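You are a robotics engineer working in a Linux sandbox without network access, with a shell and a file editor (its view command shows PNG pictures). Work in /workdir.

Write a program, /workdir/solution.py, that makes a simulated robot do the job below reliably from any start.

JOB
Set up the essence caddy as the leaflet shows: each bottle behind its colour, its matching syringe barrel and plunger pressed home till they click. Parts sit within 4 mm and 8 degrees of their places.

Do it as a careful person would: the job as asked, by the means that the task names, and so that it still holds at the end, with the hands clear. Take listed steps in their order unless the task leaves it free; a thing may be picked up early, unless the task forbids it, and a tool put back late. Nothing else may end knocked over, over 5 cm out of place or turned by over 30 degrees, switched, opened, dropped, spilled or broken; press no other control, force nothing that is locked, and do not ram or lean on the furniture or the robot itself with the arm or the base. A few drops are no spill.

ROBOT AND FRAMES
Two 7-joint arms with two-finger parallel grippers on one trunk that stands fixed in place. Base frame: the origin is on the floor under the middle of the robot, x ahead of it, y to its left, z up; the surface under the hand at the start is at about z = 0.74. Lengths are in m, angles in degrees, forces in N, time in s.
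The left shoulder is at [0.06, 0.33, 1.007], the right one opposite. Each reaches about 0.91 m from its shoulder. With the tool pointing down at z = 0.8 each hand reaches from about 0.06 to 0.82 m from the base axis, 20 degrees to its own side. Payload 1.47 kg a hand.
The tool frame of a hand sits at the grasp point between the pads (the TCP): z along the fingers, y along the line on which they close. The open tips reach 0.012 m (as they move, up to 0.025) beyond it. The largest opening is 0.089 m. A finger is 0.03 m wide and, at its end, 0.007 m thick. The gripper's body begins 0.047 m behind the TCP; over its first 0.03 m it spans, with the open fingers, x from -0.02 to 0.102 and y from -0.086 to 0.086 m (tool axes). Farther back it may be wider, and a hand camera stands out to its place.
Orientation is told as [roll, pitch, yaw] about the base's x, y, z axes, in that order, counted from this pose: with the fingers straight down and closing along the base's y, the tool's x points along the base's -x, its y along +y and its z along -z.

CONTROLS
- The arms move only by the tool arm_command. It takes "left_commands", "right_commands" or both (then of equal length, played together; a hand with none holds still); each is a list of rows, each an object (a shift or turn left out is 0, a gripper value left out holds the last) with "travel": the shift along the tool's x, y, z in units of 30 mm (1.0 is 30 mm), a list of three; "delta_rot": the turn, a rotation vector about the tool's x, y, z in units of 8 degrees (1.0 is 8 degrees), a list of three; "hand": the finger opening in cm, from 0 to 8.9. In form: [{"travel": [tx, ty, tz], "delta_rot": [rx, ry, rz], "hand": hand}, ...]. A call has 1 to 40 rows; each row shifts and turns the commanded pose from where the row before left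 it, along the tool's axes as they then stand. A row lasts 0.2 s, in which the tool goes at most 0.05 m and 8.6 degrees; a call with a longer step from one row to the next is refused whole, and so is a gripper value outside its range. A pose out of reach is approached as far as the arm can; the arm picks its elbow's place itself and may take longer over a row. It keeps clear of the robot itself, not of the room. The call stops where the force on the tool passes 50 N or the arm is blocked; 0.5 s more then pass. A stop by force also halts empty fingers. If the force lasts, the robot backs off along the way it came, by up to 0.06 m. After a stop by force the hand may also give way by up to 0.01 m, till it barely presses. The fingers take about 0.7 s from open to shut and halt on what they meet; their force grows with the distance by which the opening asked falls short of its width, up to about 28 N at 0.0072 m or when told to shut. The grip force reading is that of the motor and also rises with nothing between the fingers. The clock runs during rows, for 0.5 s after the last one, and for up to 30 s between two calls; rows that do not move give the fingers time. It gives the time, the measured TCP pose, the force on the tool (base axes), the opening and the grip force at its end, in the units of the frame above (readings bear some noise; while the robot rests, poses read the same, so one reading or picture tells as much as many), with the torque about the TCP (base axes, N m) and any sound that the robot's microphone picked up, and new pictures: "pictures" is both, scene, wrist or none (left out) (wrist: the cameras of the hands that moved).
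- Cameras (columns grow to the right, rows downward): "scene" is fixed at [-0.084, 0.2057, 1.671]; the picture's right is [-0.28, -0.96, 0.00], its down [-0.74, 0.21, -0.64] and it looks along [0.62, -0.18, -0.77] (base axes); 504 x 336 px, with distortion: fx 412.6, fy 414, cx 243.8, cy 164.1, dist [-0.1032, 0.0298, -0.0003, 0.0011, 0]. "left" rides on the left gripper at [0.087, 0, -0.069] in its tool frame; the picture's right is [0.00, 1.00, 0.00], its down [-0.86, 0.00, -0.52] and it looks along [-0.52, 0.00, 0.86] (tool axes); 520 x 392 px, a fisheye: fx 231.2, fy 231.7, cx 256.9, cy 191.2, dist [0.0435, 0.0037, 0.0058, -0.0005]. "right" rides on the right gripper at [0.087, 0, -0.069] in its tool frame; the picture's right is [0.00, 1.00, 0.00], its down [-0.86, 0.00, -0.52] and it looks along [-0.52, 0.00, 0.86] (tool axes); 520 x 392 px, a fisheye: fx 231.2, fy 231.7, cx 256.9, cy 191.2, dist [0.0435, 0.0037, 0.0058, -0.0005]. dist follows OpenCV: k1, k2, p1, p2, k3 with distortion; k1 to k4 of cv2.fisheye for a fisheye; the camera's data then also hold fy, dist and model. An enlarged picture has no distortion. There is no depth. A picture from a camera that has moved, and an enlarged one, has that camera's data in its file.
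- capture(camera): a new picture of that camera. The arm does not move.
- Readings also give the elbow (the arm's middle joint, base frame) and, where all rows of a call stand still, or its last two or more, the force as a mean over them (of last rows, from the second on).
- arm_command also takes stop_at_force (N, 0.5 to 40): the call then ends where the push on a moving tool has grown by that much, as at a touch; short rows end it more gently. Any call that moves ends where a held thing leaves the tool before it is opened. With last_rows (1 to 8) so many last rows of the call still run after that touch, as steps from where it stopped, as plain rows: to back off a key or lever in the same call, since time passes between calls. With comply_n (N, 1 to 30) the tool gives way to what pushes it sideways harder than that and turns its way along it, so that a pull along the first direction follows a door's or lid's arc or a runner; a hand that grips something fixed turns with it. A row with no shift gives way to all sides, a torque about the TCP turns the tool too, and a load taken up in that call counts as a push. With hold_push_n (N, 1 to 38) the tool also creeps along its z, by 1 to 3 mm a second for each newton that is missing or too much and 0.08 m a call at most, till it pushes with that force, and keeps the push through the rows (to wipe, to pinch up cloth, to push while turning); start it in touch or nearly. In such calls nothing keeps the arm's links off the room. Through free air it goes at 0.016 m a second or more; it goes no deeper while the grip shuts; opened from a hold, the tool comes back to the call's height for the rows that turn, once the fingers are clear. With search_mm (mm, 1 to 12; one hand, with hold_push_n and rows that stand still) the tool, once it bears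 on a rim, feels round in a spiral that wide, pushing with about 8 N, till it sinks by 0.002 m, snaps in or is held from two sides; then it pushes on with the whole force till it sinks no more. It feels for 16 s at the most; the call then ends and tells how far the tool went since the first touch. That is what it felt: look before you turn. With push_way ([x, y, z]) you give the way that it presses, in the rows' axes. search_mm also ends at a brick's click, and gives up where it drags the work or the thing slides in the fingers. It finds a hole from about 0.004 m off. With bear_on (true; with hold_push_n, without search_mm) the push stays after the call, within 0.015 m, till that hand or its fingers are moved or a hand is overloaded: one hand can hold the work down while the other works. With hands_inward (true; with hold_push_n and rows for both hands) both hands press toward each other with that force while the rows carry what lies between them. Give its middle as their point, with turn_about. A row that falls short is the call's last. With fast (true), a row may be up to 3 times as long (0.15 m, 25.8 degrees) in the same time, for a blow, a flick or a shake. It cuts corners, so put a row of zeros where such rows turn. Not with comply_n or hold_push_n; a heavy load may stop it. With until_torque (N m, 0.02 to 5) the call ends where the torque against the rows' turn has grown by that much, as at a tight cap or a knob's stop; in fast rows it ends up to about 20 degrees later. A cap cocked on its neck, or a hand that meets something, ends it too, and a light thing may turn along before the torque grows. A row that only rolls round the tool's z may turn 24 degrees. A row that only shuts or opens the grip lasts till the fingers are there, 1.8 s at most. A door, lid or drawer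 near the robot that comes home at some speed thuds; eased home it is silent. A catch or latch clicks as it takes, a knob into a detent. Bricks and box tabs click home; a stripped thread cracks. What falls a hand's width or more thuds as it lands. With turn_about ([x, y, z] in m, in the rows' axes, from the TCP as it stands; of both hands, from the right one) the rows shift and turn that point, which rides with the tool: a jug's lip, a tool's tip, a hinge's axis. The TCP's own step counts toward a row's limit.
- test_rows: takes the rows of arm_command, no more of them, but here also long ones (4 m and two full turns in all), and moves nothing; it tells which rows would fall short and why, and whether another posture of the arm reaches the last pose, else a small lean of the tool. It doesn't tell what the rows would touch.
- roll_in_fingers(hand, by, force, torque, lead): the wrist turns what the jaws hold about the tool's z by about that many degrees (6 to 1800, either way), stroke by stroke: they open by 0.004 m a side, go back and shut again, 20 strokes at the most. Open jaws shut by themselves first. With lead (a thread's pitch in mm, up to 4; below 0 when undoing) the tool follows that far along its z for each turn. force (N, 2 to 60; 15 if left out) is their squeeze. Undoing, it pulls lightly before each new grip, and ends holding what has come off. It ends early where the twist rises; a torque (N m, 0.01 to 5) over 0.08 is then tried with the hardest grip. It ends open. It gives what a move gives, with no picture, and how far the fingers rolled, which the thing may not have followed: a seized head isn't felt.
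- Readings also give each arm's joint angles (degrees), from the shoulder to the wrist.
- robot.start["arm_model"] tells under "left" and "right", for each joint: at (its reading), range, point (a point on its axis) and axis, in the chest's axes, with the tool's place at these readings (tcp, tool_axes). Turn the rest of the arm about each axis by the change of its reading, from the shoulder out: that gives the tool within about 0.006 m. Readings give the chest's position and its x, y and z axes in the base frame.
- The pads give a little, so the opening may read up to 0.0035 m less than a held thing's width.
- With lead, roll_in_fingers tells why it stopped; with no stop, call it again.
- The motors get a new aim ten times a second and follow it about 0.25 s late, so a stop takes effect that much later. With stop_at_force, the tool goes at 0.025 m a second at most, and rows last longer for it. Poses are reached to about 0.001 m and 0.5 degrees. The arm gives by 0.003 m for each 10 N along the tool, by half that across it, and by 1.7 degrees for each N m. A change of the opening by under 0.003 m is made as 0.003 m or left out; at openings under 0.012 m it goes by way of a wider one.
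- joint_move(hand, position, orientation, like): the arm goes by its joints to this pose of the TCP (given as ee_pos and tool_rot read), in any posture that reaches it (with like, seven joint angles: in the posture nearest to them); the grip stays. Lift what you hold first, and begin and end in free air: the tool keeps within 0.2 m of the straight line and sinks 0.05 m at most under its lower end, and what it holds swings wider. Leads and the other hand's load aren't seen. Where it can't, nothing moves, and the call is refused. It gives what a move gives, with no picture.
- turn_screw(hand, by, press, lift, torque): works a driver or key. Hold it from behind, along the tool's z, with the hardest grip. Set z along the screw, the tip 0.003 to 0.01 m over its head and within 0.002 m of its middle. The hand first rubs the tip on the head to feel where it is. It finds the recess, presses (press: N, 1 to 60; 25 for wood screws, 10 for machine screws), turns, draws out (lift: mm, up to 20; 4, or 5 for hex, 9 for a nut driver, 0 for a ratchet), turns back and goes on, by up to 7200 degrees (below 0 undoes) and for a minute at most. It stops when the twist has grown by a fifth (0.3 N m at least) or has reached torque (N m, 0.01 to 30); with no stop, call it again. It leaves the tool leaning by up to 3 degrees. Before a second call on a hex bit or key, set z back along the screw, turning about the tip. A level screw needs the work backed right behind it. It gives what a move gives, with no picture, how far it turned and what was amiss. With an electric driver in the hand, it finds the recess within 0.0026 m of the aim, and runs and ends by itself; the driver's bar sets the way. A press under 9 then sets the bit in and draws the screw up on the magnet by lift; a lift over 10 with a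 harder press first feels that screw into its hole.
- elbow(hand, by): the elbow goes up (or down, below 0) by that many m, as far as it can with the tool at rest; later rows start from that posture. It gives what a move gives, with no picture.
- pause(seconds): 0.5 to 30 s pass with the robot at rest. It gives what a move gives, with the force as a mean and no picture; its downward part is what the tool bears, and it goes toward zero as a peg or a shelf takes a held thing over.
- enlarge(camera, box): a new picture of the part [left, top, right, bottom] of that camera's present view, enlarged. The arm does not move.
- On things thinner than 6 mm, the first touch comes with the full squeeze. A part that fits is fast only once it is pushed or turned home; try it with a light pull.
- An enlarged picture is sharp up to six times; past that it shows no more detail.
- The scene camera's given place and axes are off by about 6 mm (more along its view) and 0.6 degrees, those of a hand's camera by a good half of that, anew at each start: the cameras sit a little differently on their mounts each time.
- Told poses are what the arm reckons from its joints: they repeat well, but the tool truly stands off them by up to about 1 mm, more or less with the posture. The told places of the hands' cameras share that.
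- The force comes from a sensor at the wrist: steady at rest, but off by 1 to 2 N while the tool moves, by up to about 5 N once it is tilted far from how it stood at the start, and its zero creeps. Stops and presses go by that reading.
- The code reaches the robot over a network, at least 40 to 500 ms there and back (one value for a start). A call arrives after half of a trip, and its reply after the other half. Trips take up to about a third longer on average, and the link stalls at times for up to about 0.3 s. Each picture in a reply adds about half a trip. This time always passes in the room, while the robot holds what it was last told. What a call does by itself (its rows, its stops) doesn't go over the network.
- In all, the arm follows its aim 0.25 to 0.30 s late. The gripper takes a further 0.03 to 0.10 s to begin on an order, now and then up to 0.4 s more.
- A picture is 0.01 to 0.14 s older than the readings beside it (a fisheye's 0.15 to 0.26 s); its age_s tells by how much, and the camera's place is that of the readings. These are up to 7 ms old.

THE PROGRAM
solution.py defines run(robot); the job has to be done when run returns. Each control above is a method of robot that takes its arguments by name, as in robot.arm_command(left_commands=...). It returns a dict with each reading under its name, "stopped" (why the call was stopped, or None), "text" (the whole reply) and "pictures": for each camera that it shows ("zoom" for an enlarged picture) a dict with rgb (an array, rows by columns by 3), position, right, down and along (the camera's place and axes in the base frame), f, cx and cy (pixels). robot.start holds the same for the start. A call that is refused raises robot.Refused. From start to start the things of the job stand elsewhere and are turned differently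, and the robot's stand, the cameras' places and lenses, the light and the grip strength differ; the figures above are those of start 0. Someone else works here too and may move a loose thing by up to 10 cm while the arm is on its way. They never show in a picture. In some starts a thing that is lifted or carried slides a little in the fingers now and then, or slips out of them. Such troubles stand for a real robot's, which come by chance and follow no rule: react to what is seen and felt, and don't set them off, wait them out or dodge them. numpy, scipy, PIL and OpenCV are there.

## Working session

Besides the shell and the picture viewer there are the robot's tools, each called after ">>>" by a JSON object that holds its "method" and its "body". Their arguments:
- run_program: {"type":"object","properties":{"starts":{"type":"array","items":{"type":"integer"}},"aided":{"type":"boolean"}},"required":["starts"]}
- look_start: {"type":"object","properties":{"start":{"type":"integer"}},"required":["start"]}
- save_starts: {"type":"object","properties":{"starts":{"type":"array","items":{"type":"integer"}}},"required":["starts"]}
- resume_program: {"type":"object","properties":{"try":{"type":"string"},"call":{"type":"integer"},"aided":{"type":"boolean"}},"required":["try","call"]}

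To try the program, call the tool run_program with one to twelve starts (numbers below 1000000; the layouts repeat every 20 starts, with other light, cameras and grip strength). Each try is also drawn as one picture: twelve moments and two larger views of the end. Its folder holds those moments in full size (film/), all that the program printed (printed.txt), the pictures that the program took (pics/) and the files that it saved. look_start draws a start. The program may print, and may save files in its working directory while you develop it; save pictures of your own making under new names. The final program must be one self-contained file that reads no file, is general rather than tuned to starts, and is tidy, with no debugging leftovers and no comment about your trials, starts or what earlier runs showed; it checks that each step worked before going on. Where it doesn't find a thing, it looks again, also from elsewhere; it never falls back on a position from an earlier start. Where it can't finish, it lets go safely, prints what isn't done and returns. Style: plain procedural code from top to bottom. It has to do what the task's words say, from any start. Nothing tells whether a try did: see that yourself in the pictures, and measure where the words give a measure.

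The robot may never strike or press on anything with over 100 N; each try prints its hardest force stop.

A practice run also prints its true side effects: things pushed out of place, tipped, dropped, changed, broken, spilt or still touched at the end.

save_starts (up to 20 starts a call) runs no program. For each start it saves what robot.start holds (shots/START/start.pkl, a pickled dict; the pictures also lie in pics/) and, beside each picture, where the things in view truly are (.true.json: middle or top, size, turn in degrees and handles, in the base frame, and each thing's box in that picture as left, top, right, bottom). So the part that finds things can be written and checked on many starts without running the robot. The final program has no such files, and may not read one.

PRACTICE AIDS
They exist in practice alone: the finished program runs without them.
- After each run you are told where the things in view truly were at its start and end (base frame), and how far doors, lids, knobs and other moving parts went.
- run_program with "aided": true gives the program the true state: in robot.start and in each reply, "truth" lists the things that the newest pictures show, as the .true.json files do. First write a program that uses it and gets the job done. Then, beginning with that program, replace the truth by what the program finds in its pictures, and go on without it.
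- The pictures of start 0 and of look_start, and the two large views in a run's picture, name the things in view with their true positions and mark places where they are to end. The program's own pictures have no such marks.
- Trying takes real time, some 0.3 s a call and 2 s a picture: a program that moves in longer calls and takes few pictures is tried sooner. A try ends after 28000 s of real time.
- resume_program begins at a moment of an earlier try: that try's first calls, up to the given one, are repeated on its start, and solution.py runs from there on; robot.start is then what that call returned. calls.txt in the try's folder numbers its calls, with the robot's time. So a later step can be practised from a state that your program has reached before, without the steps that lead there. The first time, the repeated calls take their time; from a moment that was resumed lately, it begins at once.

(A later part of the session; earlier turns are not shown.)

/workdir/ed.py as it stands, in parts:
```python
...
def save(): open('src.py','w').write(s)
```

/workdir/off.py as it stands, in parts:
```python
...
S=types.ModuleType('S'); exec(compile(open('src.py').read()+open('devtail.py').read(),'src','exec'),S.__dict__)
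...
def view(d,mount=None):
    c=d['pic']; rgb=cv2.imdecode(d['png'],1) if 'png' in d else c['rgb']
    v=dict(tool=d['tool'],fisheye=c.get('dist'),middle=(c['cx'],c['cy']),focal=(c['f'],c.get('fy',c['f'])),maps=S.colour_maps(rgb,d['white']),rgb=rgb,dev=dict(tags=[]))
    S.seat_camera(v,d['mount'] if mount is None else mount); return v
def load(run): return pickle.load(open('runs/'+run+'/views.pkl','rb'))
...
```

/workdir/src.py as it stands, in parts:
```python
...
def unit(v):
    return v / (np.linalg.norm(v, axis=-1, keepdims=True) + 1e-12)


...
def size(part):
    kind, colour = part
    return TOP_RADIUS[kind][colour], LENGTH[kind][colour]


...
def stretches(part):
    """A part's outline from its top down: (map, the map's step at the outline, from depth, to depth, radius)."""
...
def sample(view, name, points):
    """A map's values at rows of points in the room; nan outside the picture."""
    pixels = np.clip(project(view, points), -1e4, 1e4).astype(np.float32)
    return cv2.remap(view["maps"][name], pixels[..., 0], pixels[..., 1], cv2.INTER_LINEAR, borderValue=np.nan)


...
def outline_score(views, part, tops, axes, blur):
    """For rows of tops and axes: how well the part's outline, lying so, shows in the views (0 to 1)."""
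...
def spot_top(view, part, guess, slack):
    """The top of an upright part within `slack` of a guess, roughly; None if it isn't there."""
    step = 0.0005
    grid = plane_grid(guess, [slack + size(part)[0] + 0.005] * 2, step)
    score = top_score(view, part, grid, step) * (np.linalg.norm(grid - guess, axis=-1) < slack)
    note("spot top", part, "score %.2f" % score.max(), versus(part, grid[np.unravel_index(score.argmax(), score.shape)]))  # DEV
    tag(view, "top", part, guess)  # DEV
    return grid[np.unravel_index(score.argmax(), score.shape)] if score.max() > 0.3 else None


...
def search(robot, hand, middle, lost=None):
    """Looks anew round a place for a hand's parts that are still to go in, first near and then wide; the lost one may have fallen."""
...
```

```bash
cd /workdir; sed -n 740,1130p src.py; cat devtail.py; cat off.py; cat t_h.py
```

```text
            axes = tool_axes(angles)
            for short in (0, -0.06, 0.06, 0.12, 0.2, 0.3):
                spot = under_camera(place - short * unit((place - shoulder(hand)) * [1, 1, 0]), axes, height)
                strain = max(0.04 - reach_slack(hand, spot, axes), 0) / 0.012
                cost = ((swing - off) / 30) ** 2 + ((tilt - 12) / 15) ** 2 + strain ** 2 + abs(short) / 0.005
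                options.append((cost, angles, tuple(spot)))
    _, angles, spot = min(options)
    return travel(robot, hand, np.array(spot), angles)


def measure_caddy(robot, hand):
    """Brings the caddy's place up to date from a close look; tells whether it is there."""
    view, mount = look_closely(robot, hand, caddy_corners(), 0.015), known["mount"][hand]
    caddy, _, share = fit_caddy([view], known["caddy"], mount, 1e-6 if mount.any() else 0.001)
    if share < 0.6 - 0.07 * min(len(known["placed"]), 3):
        return False
    known["caddy"] = caddy
    known["parts"].update({part: (home_top(part), UP) for part in known["placed"]})
    return True


def find_caddy(robot, hand):
    """Looks for the caddy from one place after another; tells whether it was found."""
    before = known["caddy"]
    for x, y, tilt in ((0.44, 0.06, 15), (0.46, 0.06, 40), (0.34, 0.0, 5), (0.45, -0.1, 20), (0.42, 0.25, 25), (0.5, -0.05, 45)):
        travel(robot, hand, np.array([x, y * SIDE[hand], HIGH]), (0, 0, tilt))
        known["caddy"] = spot_caddy(look(robot, hand))
        if known["caddy"] is not None and measure_caddy(robot, hand):
            return True
    known["caddy"] = before
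    return False


def check_caddy(robot, hand):
    view_from_above(robot, hand, caddy_point(0, 0, CADDY_TOP), 0.98)
    return measure_caddy(robot, hand) or find_caddy(robot, hand)


def calibrate(robot, hand):
    """Finds how the hand's camera sits on its mount, from three views of the caddy."""
    views = []
    for x, off in ((-0.05, 55), (0.0, 0), (0.05, -55)):
        view_from_above(robot, hand, caddy_point(0, 0, CADDY_TOP) + x * caddy_ways()[0], 0.94, off)
        views.append(look_closely(robot, hand, caddy_corners(), 0.015))
    caddy, mount, share = fit_caddy(views, known["caddy"], np.zeros(6), 0.001)
    if share > 0.7:
        known["caddy"], known["mount"][hand] = caddy, mount
    return share > 0.7


def at_home(robot, part):
    """Tells whether a part's top shows right over its place in the caddy."""
    hand, goal = HAND_FOR[part[0]], home_top(part)
    view_from_above(robot, hand, goal, goal[2] + 0.09)
    top = spot_top(look_closely(robot, hand, [goal], 0.035), part, goal, 0.015)
    return top is not None and np.linalg.norm(top - goal) < 0.004


def find_standing(robot, hand, views, part, middle, tried):
    """Checks from above the places where a part seems to stand; gives its (top, axis) or None."""
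    for top in spot_standing(views, part, middle):
        taken = [other for other, _ in known["parts"].values()] + [other for name, other in tried if name == part]
        if all(np.linalg.norm((top - other)[:2]) > 0.015 for other in taken):
            tried.append((part, top))
            view_from_above(robot, hand, top, 1.04)
            top = measure_top(robot, hand, part, top)
            if top is not None:
                return top, UP
    return None


def find_fallen(robot, hand, views, part, middle):
    """Checks from three sides the places where a part seems to have fallen; gives its (top, axis) or None."""
    left, away = caddy_ways()
    ruled_out, doubted = list(known["parts"].items()), []
    for _ in range(3):
        score, top, axis = spot_fallen(views, part, middle, 0.3, ruled_out + doubted, np.geomspace(0.004, 0.0015, 12))
        note("fallen?", part, "%.2f" % score, versus(part, top, axis))  # DEV
        if score < 0.33:
            return None
        doubted.append((part, (top, axis)))
        place, closer = top - size(part)[1] / 2 * axis, []
        for along, across in ((0.11, -0.07), (0, 0.11), (-0.11, -0.07)):
            view_from_above(robot, hand, place + along * left + across * away, 1.02)
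            closer.append(look_closely(robot, hand, [place], 0.085))
            tag(closer[-1], "fallen", part, place, ruled_out)  # DEV
        score, top, axis = spot_fallen(closer, part, place, 0.07, ruled_out, np.geomspace(0.003, 0.0007, 22))
        note("fallen", part, "%.2f" % score, versus(part, top, axis), "settled", versus(part, *settle(part, top, axis)))  # DEV
        if score > 0.45:
            return settle(part, top, axis)
    return None


def search(robot, hand, middle, lost=None):
    """Looks anew round a place for a hand's parts that are still to go in, first near and then wide; the lost one may have fallen."""
    parts = [part for part in PARTS if HAND_FOR[part[0]] == hand and part not in known["placed"]]
    before = {part: known["parts"].pop(part) for part in parts if part in known["parts"]}
    left, away = caddy_ways()
    middle = middle - max((middle - caddy_point(0, 0, 0)) @ away - 0.05, 0) * away
    views, tried = [], []
    set_fingers(robot, hand, 0.089)
    for ring in (((0.1, -0.04), (0, 0.05), (-0.1, -0.04)), ((-0.24, 0.03), (0, -0.12), (0.24, 0.03))):
        for along, across in ring:
            view_from_above(robot, hand, middle + along * left + across * away, 1.05)
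            views.append(look(robot, hand))
        for part in sorted(set(parts) - set(known["parts"]), key=lambda part: (part == lost, part)):
            pose = find_standing(robot, hand, views, part, middle, tried) or before.get(part)
            if pose is None and part == lost:
                pose = find_fallen(robot, hand, views, part, middle)
            if pose is not None:
                known["parts"][part], known["seen"][part] = pose, pose[0]
        if all(part in known["parts"] for part in ([lost] if lost else parts)):
            return


# ---------------------------------------------------------------- handling

def holds(hand, part):
    return known["opening"] + 0.003 < known["reply"][hand + "_grip_width"] < girth(part) + 0.003


def let_go(robot, hand, part, grip):
    """Opens the fingers and lifts them clear."""
    set_fingers(robot, hand, girth(part) + 0.014)
    slide(robot, hand, [((max(grip[0] @ grip[1], 0) + 0.049) * UP, 0.012)])


def take(robot, part, hold, angles):
    """Grips a part; gives the grip, which is its top and its axis in the tool frame, or None if that fails."""
    hand, axes = HAND_FOR[part[0]], tool_axes(angles)
    top, axis = known["parts"][part]
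    if upright(axis):
        arrived = travel(robot, hand, under_camera(top, axes, safe_level(top, top, 0.03)), angles)
        top = measure_top(robot, hand, part, top) if arrived else None
        if top is None:
            return None
    set_fingers(robot, hand, opening_for(part, hold))
    place, above = grip_place(top, axis, hold, axes), (hold[0] + 0.034) * unit(UP - axes[2, 1] * axes[:, 1])
    if not (travel(robot, hand, place + above, angles) and go(robot, hand, place + above, angles)):
        return None
    if upright(axis) and top[2] - size(part)[1] < TABLE + 0.01:
        again = spot_top(look_closely(robot, hand, [top], 0.035), part, top, 0.015)
        if again is None or np.linalg.norm(again - top) > 0.005:
            return None
    if not (slide(robot, hand, [(-above, 0.003)], touch=4) and go(robot, hand, place, angles, 0.001)):
        slide(robot, hand, [(0.002 * unit(above), 0.002)])
    if np.linalg.norm(tool_pose(hand)[0] - place) < 0.005:
        set_fingers(robot, hand, width_at(part, hold) - 0.009)
        note("grip", part, known["reply"][hand + "_grip_width"], known["reply"][hand + "_grasp_force"], known["reply"][hand + "_joint angles"])  # DEV
        if holds(hand, part):
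            here, axes = tool_pose(hand)
            return axes.T @ (top - here), axes.T @ axis
        set_fingers(robot, hand, opening_for(part, hold))
    slide(robot, hand, [(above, 0.012)])
    return None


def foot_of(hand, part, grip):
    place, axes = tool_pose(hand)
    return place + axes @ (grip[0] - size(part)[1] * grip[1])


def place_for(part, grip, foot, angles):
    """Where the hand stands, turned like that, when the foot of the part it holds is at `foot`."""
    return foot - tool_axes(angles) @ (grip[0] - size(part)[1] * grip[1])


def carry(robot, part, grip, foot, angles):
    """Takes a bottle to a place slowly, just high enough to clear the caddy and round the other things."""
    hand = HAND_FOR[part[0]]
    start, first = foot_of(hand, part, grip) * [1, 1, 0] + foot[2] * UP, hand_angles(hand)
    _, corners = way_round(start, foot, [top for top, _ in known["parts"].values()])
    note("  way", corners and np.round(corners, 3).tolist())  # DEV
    turning = np.abs(angles - first)[1:].max() > 3
    if corners is None or turning:
        rise = (safe_level(start, foot, 0.035 * turning) - foot[2]) * UP
        corners = [start + rise, foot + rise, foot]
    corners = np.array([start] + corners)
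    covered = np.r_[0, np.linalg.norm(np.diff(corners[:, :2], axis=0), axis=1).cumsum()]
    for corner, share in zip(corners, covered / (covered[-1] + 1e-9)):
        turned = first + share * (angles - first)
        if not go(robot, hand, place_for(part, grip, corner, turned), turned, 0.004, touch=6) or not holds(hand, part):
            return False
    return go(robot, hand, place_for(part, grip, foot, angles), angles) and holds(hand, part)


def push_on(hand, idle):
    return np.array(known["reply"][hand + "_contact_force"]) - idle


def set_down(robot, part, grip, floor):
    """Lowers the held part till its foot bears, giving way to a rim that it brushes; gives the foot's height."""
    hand = HAND_FOR[part[0]]
    idle = push_on(hand, 0)
    slide(robot, hand, [((floor + 0.004 - foot_of(hand, part, grip)[2]) * UP, 0.002), (-0.006 * UP, 0.001)], touch=3)
    for _ in range(25):
        if foot_of(hand, part, grip)[2] < floor + 0.002 or push_on(hand, idle)[2] > 6 or not holds(hand, part):
            break
        slide(robot, hand, [(np.r_[0.00012 * push_on(hand, idle)[:2], -0.0015], 0.001)])
        note("  ease %.4f" % foot_of(hand, part, grip)[2], push_on(hand, idle))  # DEV
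    slide(robot, hand, [(0.0003 * max(push_on(hand, idle)[2] - 1, 0) * UP, 0.001)])
    note("  set down %.4f" % foot_of(hand, part, grip)[2], known["reply"][hand + "_contact_force"])  # DEV
    return foot_of(hand, part, grip)[2]


def press(robot, hand):
    """Pushes straight down, steering against the arm's give, till it clicks; then takes the load off."""
    start = tool_pose(hand)[0]
    idle = push_on(hand, 0)
    sent = np.zeros(3)
    while not known["clicked"] and push_on(hand, idle)[2] < 24 and sent[2] > -0.035:
        step = np.r_[(start - tool_pose(hand)[0])[:2], -0.003]
        slide(robot, hand, [(step, 0.002)])
        sent += step
        note("  press", np.round((tool_pose(hand)[0] - start) * 1000, 1), np.round(sent * 1000, 1), known["reply"][hand + "_contact_force"], known["reply"].get("heard"))  # DEV
    sunk = (tool_pose(hand)[0] - start)[2]
    slide(robot, hand, [(sunk * UP - sent, 0.002)])
    return known["clicked"]


def feel_in(robot, part, grip, angles, mouth, floor, to_click=False):
    """Lowers the held part into a mouth, trying round about while it meets the rim; tells whether it went in."""
    hand = HAND_FOR[part[0]]
    known["clicked"] = False
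    for trial in TRIALS:
        over = np.r_[(mouth + 0.0025 * turn(np.radians(angles[0])) @ trial)[:2], foot_of(hand, part, grip)[2]]
        if not (go(robot, hand, place_for(part, grip, over, angles), angles) and holds(hand, part)):
            return False
        note("  trial", trial, peek(robot, hand, part, grip))  # DEV
        foot = set_down(robot, part, grip, floor)
        if press(robot, hand) if to_click else foot < mouth[2] - 0.007:
            return True
        slide(robot, hand, [((0.025 if part[0] == "bottle" else 0.008) * UP, 0.004)])
    return False


def put_bottle(robot, part, grip, angles):
    """Stands the held bottle in its well; tells whether it is there."""
    mouth = np.r_[home_top(part)[:2], CADDY_TOP]
    if not (carry(robot, part, grip, mouth + 0.012 * UP, angles) and feel_in(robot, part, grip, angles, mouth, HOME_FOOT["bottle"])):
        return False
    let_go(robot, HAND_FOR[part[0]], part, grip)
    return at_home(robot, part)


def bring_over(robot, part, grip, angles):
    """Brings the held part over the mouth that it goes into, measured anew unless the part hides it; gives that mouth, or None."""
    hand, length = HAND_FOR[part[0]], size(part)[1]
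    mouth = home_top(part_under(part))
    level = max(mouth[2] + length + 0.03, safe_level(mouth, mouth, length + 0.005))
    if not (slide(robot, hand, [(0.045 * UP, 0.008)])
            and travel(robot, hand, under_camera(mouth, tool_axes(angles), level), angles, length + 0.005)):
        return None
    if np.linalg.norm(grip[0]) < 0.025 and -1 < angles[2] < 61:
        mouth = measure_top(robot, hand, part_under(part), mouth, 0.012)
        if mouth is None:
            return None
    over = place_for(part, grip, mouth + 0.02 * UP, angles)
    arrived = go(robot, hand, np.r_[over[:2], level], angles, 0.002) and go(robot, hand, over, angles)
    return mouth if arrived else None


def put_barrel(robot, part, grip, angles):
    """Presses the held barrel into its bottle; tells whether it clicked."""
    mouth = bring_over(robot, part, grip, angles)
    if mouth is None or not feel_in(robot, part, grip, angles, mouth, HOME_FOOT["barrel"], to_click=True):
        return False
    let_go(robot, HAND_FOR[part[0]], part, grip)
    return True


def push_home(robot, part, top):
    """Pushes down with the shut fingertips on a part whose top is at that place or under it; tells whether it clicked."""
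    hand = HAND_FOR[part[0]]
    angles = min(best_put(part, PLAIN_HOLD[part[0]], tilt, 0) for tilt in range(0, 61, 5))[1]
    place = top + 0.002 * UP - tool_axes(angles) @ [-0.013, 0, FINGER_TIP]
    set_fingers(robot, hand, 0)
    if not (travel(robot, hand, place + 0.02 * UP, angles) and go(robot, hand, place, angles)):
        return False
    known["clicked"] = False
    slide(robot, hand, [((home_top(part)[2] + 0.005 - top[2]) * UP, 0.002)], touch=4)
    clicked = press(robot, hand)
    note("  clicked", clicked, "top off by %.4f" % (tool_pose(hand)[0][2] - place[2] + top[2] + 0.002 - home_top(part)[2]))  # DEV
    slide(robot, hand, [(0.03 * UP, 0.01)])
    return clicked


def put_plunger(robot, part, grip, angles):
    """Starts the held plunger in its barrel and pushes it home; tells whether it clicked."""
    hand = HAND_FOR[part[0]]
    mouth = bring_over(robot, part, grip, angles)
    if mouth is None:
        return False
    fingers = (hand_outline(0)[:30] @ tool_axes(angles)[2]).min() + place_for(part, grip, np.zeros(3), angles)[2]
    if not feel_in(robot, part, grip, angles, mouth, max(HOME_FOOT["plunger"] + 0.017, mouth[2] + 0.007 - fingers)):
        return False
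    top = np.r_[mouth[:2], foot_of(hand, part, grip)[2] + size(part)[1]]
    let_go(robot, hand, part, grip)
    return push_home(robot, part, top)


def put_back(robot, part, grip, foot, angles):
    """Returns a part that would not go in to where it was taken from."""
    hand, length = HAND_FOR[part[0]], size(part)[1]
    if part[0] == "bottle":
        if carry(robot, part, grip, np.r_[foot[:2], max(foot[2], CADDY_TOP) + 0.035], angles) or holds(hand, part):
            set_down(robot, part, grip, foot[2])
    elif slide(robot, hand, [(0.03 * UP, 0.005)]):
        if travel(robot, hand, place_for(part, grip, foot + 0.055 * UP, angles), angles, length + 0.005):
            feel_in(robot, part, grip, angles, foot + 0.034 * UP, foot[2])


def install(robot, part):
    """One go at a part, from finding it to seeing it home; tells whether it is."""
    hand, lost = HAND_FOR[part[0]], part not in known["parts"]
    if wrist_flipped(hand):
        park(robot, hand)
    if (lost or part[0] == "bottle") and not check_caddy(robot, hand):
        return False
    if lost and at_home(robot, part):
        return part[0] == "bottle" or push_home(robot, part, home_top(part) + 0.03 * UP)
    if lost:
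        search(robot, hand, known["seen"][part], part)
    if part not in known["parts"]:
        return False
    cost, hold, take_angles, put_angles = choose_hold(part)
    grip = take(robot, part, hold, take_angles) if cost < 300 else None
    del known["parts"][part]
    if grip is None:
        return False
    origin = foot_of(hand, part, grip)
    if {"bottle": put_bottle, "barrel": put_barrel, "plunger": put_plunger}[part[0]](robot, part, grip, put_angles):
        return True
    note("FAILED", part, "holds", holds(hand, part), known["reply"][hand + "_grip_width"], "foot", foot_of(hand, part, grip), "from", origin)  # DEV
    if holds(hand, part):
        put_back(robot, part, grip, origin, take_angles)
    known["seen"][part] = foot_of(hand, part, grip)
    let_go(robot, hand, part, grip)
    return False


def get_ready(robot):
    """Learns the cameras' colours and lenses from the first pictures and raises both hands."""
    start = robot.start
    known.update(reply=start, heading={}, white={}, mount={}, lens={}, caddy=None, parts={}, seen={}, placed=[], tried=[], clicked=False)
    for hand in SIDE:
        picture = start["pictures"][hand]
        known["white"][hand] = np.median(picture["rgb"][365:385, 200:320], axis=(0, 1)) * [1.03, 1, 0.98] + 1
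        known["mount"][hand] = np.zeros(6)
        known["lens"][hand] = make_view(hand, picture)
        known["heading"][hand] = 180 * SIDE[hand] * np.sign(start[hand + "_joint angles"][6])
        here = tool_pose(hand)[0]
        go(robot, hand, np.array([min(here[0], 0.45), here[1], HIGH]), hand_angles(hand), 0.01)
    for hand in SIDE:
        park(robot, hand)


def set_up_caddy(robot):
    """Finds everything and puts the parts in, in their order; what won't go in gets a second turn at the end."""
    if not find_caddy(robot, "right"):
        return
    for hand in ("right", "left"):
        if not (calibrate(robot, hand) or find_caddy(robot, hand) and calibrate(robot, hand)):
            return
        middle = caddy_point(0, 0, TABLE) + 0.22 * SIDE[hand] * caddy_ways()[0]
        known["seen"].update({part: middle for part in PARTS if HAND_FOR[part[0]] == hand})
        search(robot, hand, middle)
        if hand == "right":
            park(robot, hand)
    stored = np.array([known["seen"][part][:2] for part in PARTS[3:]])
    lengthwise = np.linalg.svd(stored - stored.mean(axis=0))[2][0]
    known["block"] = np.r_[stored.mean(axis=0), np.arctan2(lengthwise[1], lengthwise[0])]
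    for part in 2 * [*min(permutations(PARTS[:3]), key=cost_of_order), *PARTS[3:]]:
        if part in known["placed"] or (part[0] != "bottle" and part_under(part) not in known["placed"]):
            continue
        if HAND_FOR[part[0]] != hand:
            park(robot, hand)
            hand = HAND_FOR[part[0]]
        if any(install(robot, part) for _ in range(4)):
            known["placed"].append(part)
            known["parts"][part] = home_top(part), UP


def run(robot):
    robot = watch(robot)  # DEV
    get_ready(robot)
    set_up_caddy(robot)
    for hand in SIDE:
        park(robot, hand)
    missing = [f"{colour} {kind}" for kind, colour in PARTS if (kind, colour) not in known["placed"]]
    print("Not done: " + ", ".join(missing) if missing else "The caddy is set up.")


# ---------------------------------------------------------------- development only
import pickle, time, traceback
np.set_printoptions(precision=4, suppress=True, linewidth=200)
DEV = {"truth": {}, "views": [], "log": [], "t": 0, "calls": 0, "elbow": 9, "force": 0}
TRUE_NAME = {"bottle": "essence bottle", "barrel": "syringe barrel", "plunger": "syringe plunger"}
def note(*a):
    DEV["log"].append("%5.1f #%d " % (DEV["t"], DEV["calls"]) + " ".join(str(x) for x in a))
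def versus(part, top, axis=UP):
    t = DEV["truth"].get(part[1] + " " + TRUE_NAME[part[0]])
    if t is None: return str(np.round(top, 4))
    return "ERR %s true tilt %s" % (np.round((top - axis * size(part)[1] / 2 - t["centre"]) * 1000, 1), t["tilt"]) + ("" if axis is UP else " seen %.0f" % np.degrees(np.arccos(axis[2].clip(-1, 1))))
def peek(robot, hand, part, grip):
    if not DEV["truth"]: return ""
    place, axes = tool_pose(hand)
    top, axis = place + axes @ grip[0], axes @ grip[1]
    if DEV.get("peeked") != id(grip):
        DEV["peeked"] = id(grip); DEV["grip"] = grip
        tag(look_closely(robot, hand, [top, top - size(part)[1] * axis], 0.025), "held", part, top, axis)
        return "held %s %s %s" % (part, versus(part, top, axis), known["reply"][hand + "_joint angles"])
    return ""
def versus_caddy(v):
    t = DEV["truth"].get("marble essence caddy")
    if t is None: return str(v[:3])
    return "ERR %s %.1f" % (np.round((v[:2] - t["centre"][:2]) * 1000, 1), (np.degrees(v[2]) - t["yaw"] + 180) % 360 - 180)
def keep(view, hand, picture):
    view["dev"] = dict(hand=hand, pic={k: v for k, v in picture.items() if k != "rgb"}, png=cv2.imencode(".png", picture["rgb"])[1], tool=view["tool"], mount=known["mount"][hand].copy(), white=known["white"][hand].copy(), truth=dict(DEV["truth"]), call=DEV["calls"], tags=[])
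    DEV["views"].append(view["dev"])
def tag(view, *a):
    view["dev"]["tags"].append(a)
class Watch:
    def __init__(s, robot):
        s.robot = robot; s.start = robot.start; s.Refused = robot.Refused; s.see(robot.start)
    def see(s, r):
        for t in r.get("truth") or []:
            old = DEV["truth"].get(t["name"])
            if old and "centre" in t and "syringe p" not in t["name"] and "barrel" not in t["name"] and abs(old["centre"][2] - t["centre"][2]) < 0.002 and np.linalg.norm(np.subtract(old["centre"], t["centre"])) > 0.015 and t["foot_top_z"][0] < 0.745:
                note("TRUTH MOVED", t["name"], old["centre"], t["centre"])
            DEV["truth"][t["name"]] = t
    def __getattr__(s, name):
        def call(**k):
            r = getattr(s.robot, name)(**k)
            DEV["calls"] += 1; DEV["t"] = r.get("time", DEV["t"]); s.see(r)
            for h in SIDE:
                if h + "_elbow" in r: DEV["elbow"] = min(DEV["elbow"], r[h + "_elbow"][2])
            if r.get("stopped") or r.get("heard"): note("    !", (r.get("stopped") or "").split(";")[0], r.get("heard"))
            if r.get("heard") and "thud" in r["heard"] or r.get("stopped") and "as was asked" not in r["stopped"]:
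                note("TROUBLE", r["stopped"], r.get("heard"), [(r[h + "_ee_pos"], r[h + "_grip_width"], r[h + "_contact_force"]) for h in SIDE])
                if DEV.get("halt", 0):
                    for c in ("left", "right", "scene"): s.see(s.robot.capture(camera=c))
                    s.robot.pause(seconds=2); s.see(s.robot.capture(camera="scene"))
                    raise RuntimeError("trouble")
            return r
        return call
def watch(robot): return Watch(robot)
real_go = go
def go(robot, hand, place, angles, within=0.0007, touch=None):
    ok = real_go(robot, hand, place, angles, within, touch)
    if not ok: note("GO FAILED", hand, np.round(place, 3), np.round(angles), "off", np.round((tool_pose(hand)[0] - place) * 1000, 1), np.round(hand_angles(hand)), known["reply"][hand + "_joint angles"])
    return ok
real_run = run
def run(robot):
    t0 = time.time()
    try:
        real_run(robot)
    except Exception:
        note(traceback.format_exc()); print(traceback.format_exc()[-600:])
    note("END calls", DEV["calls"], "pictures", len(DEV["views"]), "lowest elbow", DEV["elbow"], "real %.0f" % (time.time() - t0))
    open("log.txt", "w").write("\n".join(DEV["log"]) + "\n")
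    pickle.dump(DEV["views"], open("views.pkl", "wb"))
# offline helpers: the solution's functions on kept views
import pickle,glob,cv2,numpy as np,types,sys
S=types.ModuleType('S'); exec(compile(open('src.py').read()+open('devtail.py').read(),'src','exec'),S.__dict__)
S.known.update(placed=[],parts={})
def view(d,mount=None):
    c=d['pic']; rgb=cv2.imdecode(d['png'],1) if 'png' in d else c['rgb']
    v=dict(tool=d['tool'],fisheye=c.get('dist'),middle=(c['cx'],c['cy']),focal=(c['f'],c.get('fy',c['f'])),maps=S.colour_maps(rgb,d['white']),rgb=rgb,dev=dict(tags=[]))
    S.seat_camera(v,d['mount'] if mount is None else mount); return v
def load(run): return pickle.load(open('runs/'+run+'/views.pkl','rb'))
def surveys():
    "yields name, hand, views, truth"
    from data import RUNS,load as l0
    CAL=pickle.load(open('cal_tool.pkl','rb'))
    for run in RUNS:
        D=l0(run)
        for h in ('left','right'):
            m,w=CAL[run,h]; m=np.r_[S.CAMERA_AXES@m[:3],m[3:]]
            yield run[5:],h,[view(dict(e,white=w,mount=m)) for e in D['log'] if e['hand']==h and e['tag']=='survey'],D['truth']
    for f in sorted(glob.glob('runs/*/views.pkl')):
        V=pickle.load(open(f,'rb'))
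        for h in ('left','right'):
            L=[d for d in V[2:] if d['hand']==h and 'dist' in d['pic']][:4]
            if len(L)==4 and L[-1]['truth']:
                m=[d for d in V if d['hand']==h][-1]['mount']
                yield f.split('/')[1],h,[view(d,m) for d in L],L[-1]['truth']
from off import *
import glob
from PIL import Image,ImageDraw
H=[]
for f in sorted(glob.glob('runs/02[0-6]_*/views.pkl')):
    for v in pickle.load(open(f,'rb')):
        for t in v['tags']:
            if t[0]=='held' and len(t)==4:
                T=v['truth'].get(t[1][1]+' '+S.TRUE_NAME[t[1][0]])
                if T: H.append((f.split('/')[1],v,t[1],t[2],t[3],np.array(T['centre']),T['tilt']))
pickle.dump(H,open('held.pkl','wb'))
from collections import Counter
print(Counter(h[2][0] for h in H))
odd=[]
for i,(r,v,p,top,ax,c,tilt) in enumerate(H):
    e=(top-ax*S.size(p)[1]/2-c)*1000
    if (abs(e[2])>2.5 or tilt>2) and ax[2]>0.99 and r[:3] not in('021','022','023','024','025'): print(i,r,p,np.round(e,1),tilt); odd.append(i)
B=[i for i,h in enumerate(H) if h[2][0]=='bottle']
idx=B[-5:]+[i for i in odd if H[i][2][0]=='bottle'][:3]
M=Image.new('RGB',(260*4,520))
for k,i in enumerate(idx[:8]): M.paste(Image.fromarray(cv2.imdecode(H[i][1]['png'],1)).resize((260,260)),(k%4*260,k//4*260))
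M.save('a.png')
```

```bash
cd /workdir; cat > t_s.py <<'E'
from off import *
H=pickle.load(open('held.pkl','rb'))
from collections import defaultdict
R=defaultdict(list)
for i,(r,d,p,top,ax,c,tilt) in enumerate(H):
    v=view(d); L=S.size(p)[1]
    true=((top-ax*L/2-c)@ax)
    s=np.arange(-0.02,0.04,0.001)
    sc=S.outline_score([v],p,top-s[:,None]*ax,np.tile(ax,(len(s),1)),0.0012)
    R[p[0]].append((i,r,true*1000,s[sc.argmax()]*1000,sc.max(),tilt))
for k,v in R.items():
    e=np.array([x[3]-x[2] for x in v]); sc=np.array([x[4] for x in v])
    print(k,len(v),'err pct',np.percentile(e,[0,5,50,95,100]).round(1),'score',np.percentile(sc,[0,5,50,95]).round(2))
    for x in v:
        if abs(x[2])>3 or abs(x[3]-x[2])>3: print('  ',x[0],x[1],'true %.1f est %.1f sc %.2f tilt %s'%x[2:])
E
python3 t_s.py 2>&1 | head -70
```

```text
bottle 111 err pct [-3.3 -2.   1.  30.9 35.4] score [0.21 0.25 0.29 0.39]
   0 020_start50 true 3.9 est 23.0 sc 0.29 tilt 0
   1 020_start50 true 4.0 est 2.0 sc 0.32 tilt 0
   11 020_start51 true -0.0 est 21.0 sc 0.25 tilt 0
   18 020_start52 true -0.3 est 29.0 sc 0.27 tilt 1
   19 020_start52 true 0.5 est 30.0 sc 0.26 tilt 0
   20 020_start52 true 0.0 est 30.0 sc 0.26 tilt 0
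   28 020_start53 true -0.0 est 27.0 sc 0.29 tilt 0
   38 020_start54 true 0.2 est 17.0 sc 0.31 tilt 0
   46 020_start55 true 0.3 est 21.0 sc 0.26 tilt 1
   47 020_start55 true -0.4 est 3.0 sc 0.40 tilt 0
   56 020_start56 true 0.1 est 30.0 sc 0.25 tilt 0
   63 020_start57 true 0.3 est 21.0 sc 0.27 tilt 0
   72 020_start58 true 0.1 est 29.0 sc 0.24 tilt 0
   74 020_start58 true 0.1 est 20.0 sc 0.29 tilt 0
   90 022_start60 true 0.1 est 7.0 sc 0.36 tilt 1
   91 022_start60 true 0.4 est 21.0 sc 0.29 tilt 0
   94 022_start62 true 0.2 est 31.0 sc 0.27 tilt 0
   95 022_start63 true -0.2 est 22.0 sc 0.28 tilt 0
   98 022_start64 true -0.6 est 20.0 sc 0.26 tilt 0
   103 022_start68 true 0.2 est 28.0 sc 0.26 tilt 0
   107 023_start68 true 0.0 est 29.0 sc 0.26 tilt 0
   111 024_start62 true 0.0 est 31.0 sc 0.26 tilt 0
   112 024_start62 true 0.4 est 32.0 sc 0.28 tilt 0
   119 024_start64 true -0.2 est 19.0 sc 0.25 tilt 1
   120 024_start64 true -0.1 est 21.0 sc 0.25 tilt 1
   124 024_start68 true -0.5 est 19.0 sc 0.31 tilt 0
   125 024_start68 true 0.5 est 21.0 sc 0.27 tilt 0
   128 025_start61 true -0.4 est 35.0 sc 0.27 tilt 1
   130 025_start61 true -0.7 est -4.0 sc 0.34 tilt 0
   136 025_start62 true 0.1 est 31.0 sc 0.30 tilt 0
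   137 025_start62 true 0.3 est 20.0 sc 0.27 tilt 0
   144 025_start63 true -0.1 est 29.0 sc 0.27 tilt 1
   149 025_start65 true 0.5 est 20.0 sc 0.26 tilt 1
   156 025_start66 true -1.0 est 3.0 sc 0.29 tilt 1
   157 025_start66 true 0.2 est 19.0 sc 0.26 tilt 0
   170 026_start70 true -0.1 est 3.0 sc 0.36 tilt 0
   177 026_start71 true -0.0 est 34.0 sc 0.33 tilt 0
   179 026_start71 true 0.0 est 19.0 sc 0.26 tilt 1
   186 026_start72 true 0.0 est 29.0 sc 0.28 tilt 0
   187 026_start72 true 17.8 est 38.0 sc 0.21 tilt 65
   188 026_start72 true -0.1 est 28.0 sc 0.27 tilt 0
   200 026_start74 true 0.4 est 17.0 sc 0.26 tilt 0
   201 026_start74 true -0.0 est 28.0 sc 0.27 tilt 0
   209 026_start75 true 0.2 est 31.0 sc 0.29 tilt 0
   210 026_start75 true 0.7 est 4.0 sc 0.46 tilt 0
   227 026_start77 true -0.0 est 32.0 sc 0.26 tilt 1
   235 026_start78 true 0.4 est 21.0 sc 0.27 tilt 0
   236 026_start78 true -0.4 est 28.0 sc 0.26 tilt 0
   237 026_start78 true 0.2 est 18.0 sc 0.28 tilt 0
   246 026_start79 true -0.4 est 31.0 sc 0.33 tilt 1
   253 026_start80 true 0.1 est 7.0 sc 0.43 tilt 0
   254 026_start80 true -0.1 est 20.0 sc 0.29 tilt 0
   255 026_start80 true -0.2 est 28.0 sc 0.28 tilt 0
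barrel 89 err pct [-3.9 -3.  -0.8  3.1 20.1] score [0.3  0.44 0.58 0.68]
   12 020_start51 true -0.8 est -4.0 sc 0.52 tilt 1
   14 020_start51 true -0.1 est -4.0 sc 0.52 tilt 0
   113 024_start62 true 7.3 est 4.0 sc 0.73 tilt 1
   116 024_start62 true -2.4 est 3.0 sc 0.64 tilt 76
   117 024_start62 true -2.8 est -6.0 sc 0.67 tilt 76
   121 024_start64 true -4.5 est -7.0 sc 0.59 tilt 1
   122 024_start64 true 5.6 est 6.0 sc 0.56 tilt 0
   133 025_start61 true -0.3 est -4.0 sc 0.47 tilt 0
   138 025_start62 true -1.4 est 7.0 sc 0.44 tilt 1
   139 025_start62 true 5.8 est 6.0 sc 0.73 tilt 2
   140 025_start62 true 6.6 est 4.0 sc 0.30 tilt 1
   141 025_start62 true -1.3 est 2.0 sc 0.59 tilt 0
   142 025_start62 true -3.1 est 17.0 sc 0.41 tilt 1
   153 025_start65 true -0.0 est 8.0 sc 0.71 tilt 1
   248 026_start79 true -3.2 est -5.0 sc 0.50 tilt 1
```

```bash
cd /workdir; cat > t_s.py <<'E'
from off import *
H=pickle.load(open('held.pkl','rb'))
def band(view,part,top,axis):
    toward=S.unit(np.cross(axis,np.cross(view['at']-top,axis)))
    _,_,first,last,radius=S.stretches(part)[1]
    slides=np.arange(-0.01,0.035,0.0005)
    def tint(depth):
        rims=[top+radius*(np.cos(a)*toward+np.sin(a)*np.cross(axis,toward)) for a in (-0.4,0,0.4)]
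        return np.nan_to_num(S.sample(view,part[1],np.array(rims)[:,None]-(depth+slides)[:,None]*axis)).mean(axis=0)
    sc=np.mean([tint(first+d)+tint(last-d)-tint(first-d)-tint(last+d) for d in (0.001,0.002,0.004)],axis=0)/2
    return slides[sc.argmax()],sc.max()
R=[]
for i,(r,d,p,top,ax,c,tilt) in enumerate(H):
    if p[0]!='bottle': continue
    v=view(d); L=S.size(p)[1]
    true=((top-ax*L/2-c)@ax)
    s,sc=band(v,p,top,ax)
    s2,sc2=band(v,p,top+0.02*ax,ax)
    R.append((i,r,true*1000,s*1000,sc,tilt,s2*1000-20,sc2))
e=np.array([x[3]-x[2] for x in R]); sc=np.array([x[4] for x in R])
print(len(R),'err pct',np.percentile(e,[0,5,50,95,100]).round(1),'score',np.percentile(sc,[0,5,50,95]).round(2))
for x in R:
    if abs(x[2])>3 or abs(x[3]-x[2])>2 or x[4]<0.6: print('  ',x[0],x[1],'true %.1f est %.1f sc %.2f tilt %s  %.1f %.2f'%x[2:])
E
python3 t_s.py 2>&1 | head -50
```

```text
111 err pct [-27.8  -1.9  -0.5   1.5  12. ] score [0.   0.64 0.99 1.  ]
   0 020_start50 true 3.9 est 2.5 sc 0.99 tilt 0  2.5 0.99
   1 020_start50 true 4.0 est 3.0 sc 1.00 tilt 0  3.0 1.00
   2 020_start50 true 0.7 est -2.0 sc 0.97 tilt 0  -2.0 0.97
   29 020_start53 true -0.8 est 4.0 sc 0.20 tilt 0  4.0 0.20
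   73 020_start58 true -0.3 est -2.5 sc 1.00 tilt 0  -2.5 1.00
   90 022_start60 true 0.1 est 0.0 sc 0.53 tilt 1  0.0 0.53
   109 024_start61 true 2.9 est 4.5 sc 0.26 tilt 1  4.5 0.26
   126 024_start68 true -0.1 est 6.0 sc 0.00 tilt 0  6.0 0.00
   128 025_start61 true -0.4 est -2.5 sc 0.76 tilt 1  -2.5 0.76
   130 025_start61 true -0.7 est -4.0 sc 0.88 tilt 0  -4.0 0.88
   156 025_start66 true -1.0 est 11.0 sc 0.05 tilt 1  11.0 0.05
   187 026_start72 true 17.8 est -10.0 sc 0.00 tilt 65  -27.5 0.11
```

```bash
cd /workdir; cat > t_v.py <<'E'
from off import *
from PIL import Image
H=pickle.load(open('held.pkl','rb'))
M=Image.new('RGB',(260*3,520))
for k,i in enumerate([29,90,109,126,156,130]):
    r,d,p,top,ax,c,tilt=H[i]
    place,axes=d['tool']; print(i,p,np.round(axes.T@(top-place),3),np.round(axes.T@ax,2))
    M.paste(Image.fromarray(cv2.imdecode(d['png'],1)).resize((260,260)),(k%3*260,k//3*260))
M.save('a.png')
E
python3 t_v.py
```

```text
29 ('bottle', 'orange') [ 0.022  0.    -0.027] [ 0.57  0.   -0.82]
90 ('bottle', 'orange') [ 0.018  0.    -0.028] [ 0.5   0.01 -0.87]
109 ('bottle', 'orange') [ 0.028 -0.    -0.003] [ 0.87 -0.   -0.5 ]
126 ('bottle', 'orange') [ 0.029 -0.    -0.004] [ 0.86 -0.   -0.5 ]
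156 ('bottle', 'blue') [ 0.027 -0.    -0.004] [ 0.87 -0.   -0.5 ]
130 ('bottle', 'red') [ 0.     0.    -0.034] [ 0.  0. -1.]
```

View /workdir/a.png

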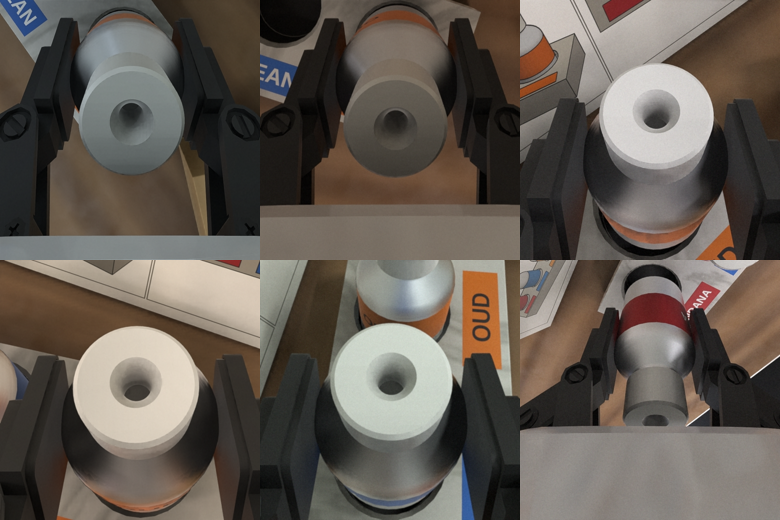

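```bash
cd /workdir; grep -h -B1 -E "# ?[0-9]* top \(.*share 0\.[0-5]" runs/01[5-9]_*/log.txt runs/02*/log.txt | grep -v '^--' | sed -E 's/^ *[0-9.]+ #[0-9]+ //' | paste - - | sed -E "s/spot top //; s/ERR \[[^]]*\] true tilt [0-9]+\ttop \([^)]*\)//" | cut -c1-120 | sort -t' ' -k6 | awk '{print}' | sort -k6,6 | head -70
```

```text
('bottle', 'orange') score 0.46  share 0.00 ERR [ -47.5 -249.5   -8. ] true tilt 0
('plunger', 'orange') score 0.32  share 0.07 ERR [ -0.7   2.9 -20. ] true tilt 20
('plunger', 'red') score 0.30  share 0.07 ERR [15.5  6.9  0. ] true tilt 90
('plunger', 'orange') score 0.36  share 0.11 ERR [  1.7   3.3 -20. ] true tilt 20
('plunger', 'orange') score 0.37  share 0.12 ERR [  0.3   4.  -20. ] true tilt 20
('bottle', 'orange') score 0.41  share 0.14 ERR [ 1.4  1.5 -0. ] true tilt 0
('plunger', 'orange') score 0.37  share 0.14 ERR [ -0.    2.4 -20. ] true tilt 19
('plunger', 'red') score 0.35  share 0.15 ERR [-26.9 -10.1   0. ] true tilt 90
('plunger', 'red') score 0.36  share 0.15 ERR [21.6  7.9  0. ] true tilt 90
('plunger', 'blue') score 0.31  share 0.17 ERR [ -0.6 -23.4  44. ] true tilt 88
('plunger', 'orange') score 0.35  share 0.17 ERR [-18.4 -20.   48. ] true tilt 88
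('plunger', 'orange') score 0.35  share 0.17 ERR [21.8 26.6 48. ] true tilt 88
('plunger', 'red') score 0.35  share 0.17 ERR [-26.6 -12.2   0. ] true tilt 90
('plunger', 'red') score 0.36  share 0.18 ERR [21.7  8.2 -0. ] true tilt 90
('bottle', 'orange') score 0.52  share 0.19 ERR [-107.8 -241.    -8. ] true tilt 0
('barrel', 'orange') score 0.48  share 0.26 ERR [-16.8  29.1  18. ] true tilt 43
('bottle', 'orange') score 0.50  share 0.26 ERR [ 119.  -133.4   22. ] true tilt 91
('barrel', 'orange') score 0.55  share 0.28 ERR [-14.7 -25.1  16. ] true tilt 39
('barrel', 'red') score 1.00  share 0.28 ERR [  0.1  -2.2 -24. ] true tilt 0
('barrel', 'orange') score 0.52  share 0.29 ERR [-14.4 -24.7  16. ] true tilt 40
('barrel', 'orange') score 0.51  share 0.30 ERR [-14.3 -26.1  16. ] true tilt 40
('barrel', 'orange') score 0.53  share 0.31 ERR [-14.6 -24.8  16. ] true tilt 39
('bottle', 'blue') score 0.38  share 0.31 ERR [ 124.3 -187.9   22. ] true tilt 91
('bottle', 'orange') score 0.42  share 0.39 ERR [95.9  8.  -8. ] true tilt 0
('bottle', 'orange') score 0.38  share 0.40 ERR [98.1  8.8 -8. ] true tilt 0
('bottle', 'orange') score 1.00  share 0.40 ERR [-2.8 -0.4 -0. ] true tilt 0
('bottle', 'orange') score 0.38  share 0.42 ERR [96.7  8.5 -8. ] true tilt 0
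('bottle', 'orange') score 0.50  share 0.44 ERR [125.4 159.   -8. ] true tilt 0
('bottle', 'orange') score 1.00  share 0.44 ERR [-0.6 -0.1 -0. ] true tilt 0
('bottle', 'orange') score 1.00  share 0.46 ERR [ 0.4 -0.4 -0. ] true tilt 0
('bottle', 'orange') score 1.00  share 0.46 ERR [ 0.7 -0.3 -0. ] true tilt 0
('bottle', 'orange') score 1.00  share 0.47 ERR [ 0.6 -0.1 -0. ] true tilt 0
('bottle', 'orange') score 1.00  share 0.49 ERR [ 0.7 -0.4 -0. ] true tilt 0
('bottle', 'orange') score 1.00  share 0.50 ERR [ 0.6 -0.2 -0. ] true tilt 0
('bottle', 'orange') score 1.00  share 0.50 ERR [ 0.7  1.1 -0. ] true tilt 0
('bottle', 'red') score 0.59  share 0.50 ERR [100.4  32.7  -5. ] true tilt 97
('bottle', 'orange') score 0.99  share 0.53 ERR [ 0.6 -0.4 -0. ] true tilt 0
TRUTH MOVED blue essence bottle [0.527, 0.216, 0.784] [0.577, 0.217, 0.784]	top ('bottle', 'blue') score 0.00 share 0.00
top ('bottle', 'blue') score 1.00 share 1.00  score 0.93 share 0.57 ERR [-2.3  1.  -0. ] true tilt 0
top ('bottle', 'blue') score 1.00 share 1.00  score 0.97 share 0.56 ERR [-0.5  1.8 -0. ] true tilt 0
top ('bottle', 'blue') score 1.00 share 1.00  score 0.99 share 0.57 ERR [-0.6  2.8 -0. ] true tilt 0
top ('bottle', 'blue') score 1.00 share 1.00  score 0.99 share 0.57 ERR [-1.5  3.3 -0. ] true tilt 0
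top ('bottle', 'orange') score 1.00 share 1.00  score 0.94 share 0.12 ERR [-2.3 -1.  -0. ] true tilt 0
top ('bottle', 'orange') score 1.00 share 1.00  score 0.94 share 0.56 ERR [-2.3 -0.5 -0. ] true tilt 0
top ('bottle', 'orange') score 1.00 share 1.00  score 0.95 share 0.56 ERR [-3.2 -1.1 -0. ] true tilt 0
top ('bottle', 'orange') score 1.00 share 1.00  score 0.95 share 0.58 ERR [-2.6 -1.3 -0. ] true tilt 0
top ('bottle', 'orange') score 1.00 share 1.00  score 0.97 share 0.56 ERR [-2.8 -0.3 -0. ] true tilt 0
top ('bottle', 'red') score 1.00 share 1.00  score 0.91 share 0.06 ERR [-0.5 -1.  -0. ] true tilt 0
top ('bottle', 'red') score 1.00 share 1.00  score 0.92 share 0.03 ERR [ 0.8 -0.8 -0. ] true tilt 0
top ('bottle', 'red') score 1.00 share 1.00  score 0.92 share 0.07 ERR [-0.5 -1.1 -0. ] true tilt 0
top ('bottle', 'red') score 1.00 share 1.00  score 0.95 share 0.58 ERR [-2.1 -0.8 -0. ] true tilt 0
top ('bottle', 'red') score 1.00 share 1.00  score 0.98 share 0.58 ERR [-0.8  2.4 -0. ] true tilt 0
```

```bash
cd /workdir; python3 - <<'E'
import glob,re,numpy as np
R=[]
for f in sorted(glob.glob('runs/01[7-9]_*/log.txt')+glob.glob('runs/02*/log.txt')):
    L=open(f).read().split('\n')
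    for a,b in zip(L,L[1:]):
        m=re.search(r"spot top (\(.*?\)) score ([\d.]+)",a); n=re.search(r"#\d+ top \(.*?\) share ([\d.]+) ERR \[(.*?)\]",b)
        if m and n:
            e=np.array(n[2].split(),float); R.append((float(m[2])+float(n[1]),float(m[2]),float(n[1]),np.hypot(e[0],e[1]),e[2],m[1],f[5:16]))
R.sort()
print(len(R))
for r in R:
    if 0.95<r[0]<1.5: print('%.2f %.2f %.2f err %.1f z %.0f %s %s'%r)
print('bad above 1.5',[r for r in R if r[0]>=1.5 and r[3]>4][:10])
E
```

```text
1056
1.09 0.59 0.50 err 105.6 z -5 ('bottle', 'red') 026_start72
1.28 1.00 0.28 err 2.2 z -24 ('barrel', 'red') 025_start61
1.40 1.00 0.40 err 2.8 z -0 ('bottle', 'orange') 026_start73
1.44 1.00 0.44 err 0.6 z -0 ('bottle', 'orange') 026_start73
1.46 1.00 0.46 err 0.6 z -0 ('bottle', 'orange') 026_start73
1.46 1.00 0.46 err 0.8 z -0 ('bottle', 'orange') 026_start73
1.47 1.00 0.47 err 0.6 z -0 ('bottle', 'orange') 026_start73
1.49 1.00 0.49 err 0.8 z -0 ('bottle', 'orange') 026_start73
bad above 1.5 [(2.0, 1.0, 1.0, np.float64(4.049691346263317), np.float64(-0.0), "('barrel', 'blue')", '025_start62'), (2.0, 1.0, 1.0, np.float64(4.215447781671599), np.float64(-0.0), "('barrel', 'red')", '022_start62'), (2.0, 1.0, 1.0, np.float64(4.308131845707603), np.float64(-0.0), "('barrel', 'blue')", '022_start62')]
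```

```bash
cd /workdir; python3 - <<'E'
import glob,re,numpy as np
R=[];A=[]
for f in sorted(glob.glob('runs/01[7-9]_*/log.txt')+glob.glob('runs/02*/log.txt')):
    L=open(f).read().split('\n')
    for a,b in zip(L,L[1:]):
        m=re.search(r"spot top (\(.*?\)) score ([\d.]+) ERR \[(.*?)\]",a); n=re.search(r"#\d+ top \(.*?\) share ([\d.]+) ERR \[(.*?)\]",b)
        if m and n:
            e=np.array(n[2].split(),float); R.append((float(m[2]),float(n[1]),np.hypot(e[0],e[1]),e[2],m[1],f[5:16]))
        elif m:
            e=np.array(m[3].split(),float); A.append((float(m[2]),np.hypot(e[0],e[1]),e[2],m[1],f[5:16]))
R.sort();A.sort()
for r in [r for r in R if r[2]<5 and abs(r[3])<5][:8]: print('%.2f %.2f err %.1f z %.0f %s %s'%r)
print('spot only, true'); 
for r in [r for r in A if r[1]<5 and abs(r[2])<5][:8]: print('%.2f err %.1f z %.0f %s %s'%r)
print('spot only, false'); 
for r in [r for r in A if not(r[1]<5 and abs(r[2])<5)][-8:]: print('%.2f err %.1f z %.0f %s %s'%r)
E
```

```text
0.41 0.14 err 2.1 z -0 ('bottle', 'orange') 024_start68
0.90 1.00 err 0.4 z -0 ('barrel', 'orange') 020_start53
0.90 1.00 err 0.8 z -0 ('barrel', 'orange') 020_start57
0.91 1.00 err 0.5 z -0 ('barrel', 'orange') 020_start50
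0.93 1.00 err 1.0 z -1 ('barrel', 'orange') 026_start76
0.94 1.00 err 1.6 z -0 ('barrel', 'orange') 020_start55
0.95 1.00 err 0.5 z -0 ('barrel', 'orange') 020_start59
0.95 1.00 err 1.1 z -0 ('barrel', 'orange') 026_start74
spot only, true
0.11 err 2.4 z -0 ('barrel', 'red') 025_start62
0.28 err 1.8 z -0 ('plunger', 'blue') 022_start60
0.36 err 2.8 z -0 ('plunger', 'orange') 022_start69
0.37 err 1.4 z -0 ('barrel', 'red') 026_start74
0.39 err 1.1 z -0 ('barrel', 'blue') 026_start71
0.44 err 1.9 z -0 ('plunger', 'blue') 026_start71
0.48 err 0.8 z -0 ('barrel', 'blue') 026_start74
0.49 err 1.9 z -0 ('plunger', 'orange') 026_start76
spot only, false
0.29 err 485.4 z 30 ('bottle', 'orange') 025_start68
0.31 err 11.6 z -0 ('plunger', 'red') 025_start61
0.32 err 13.9 z -0 ('plunger', 'red') 025_start61
0.40 err 21.9 z 2 ('bottle', 'red') 026_start72
0.47 err 22.3 z 2 ('bottle', 'red') 026_start72
0.49 err 11.3 z -0 ('plunger', 'red') 025_start61
0.49 err 11.9 z -0 ('plunger', 'red') 025_start61
1.00 err 2.3 z 6 ('barrel', 'blue') 024_start64
```

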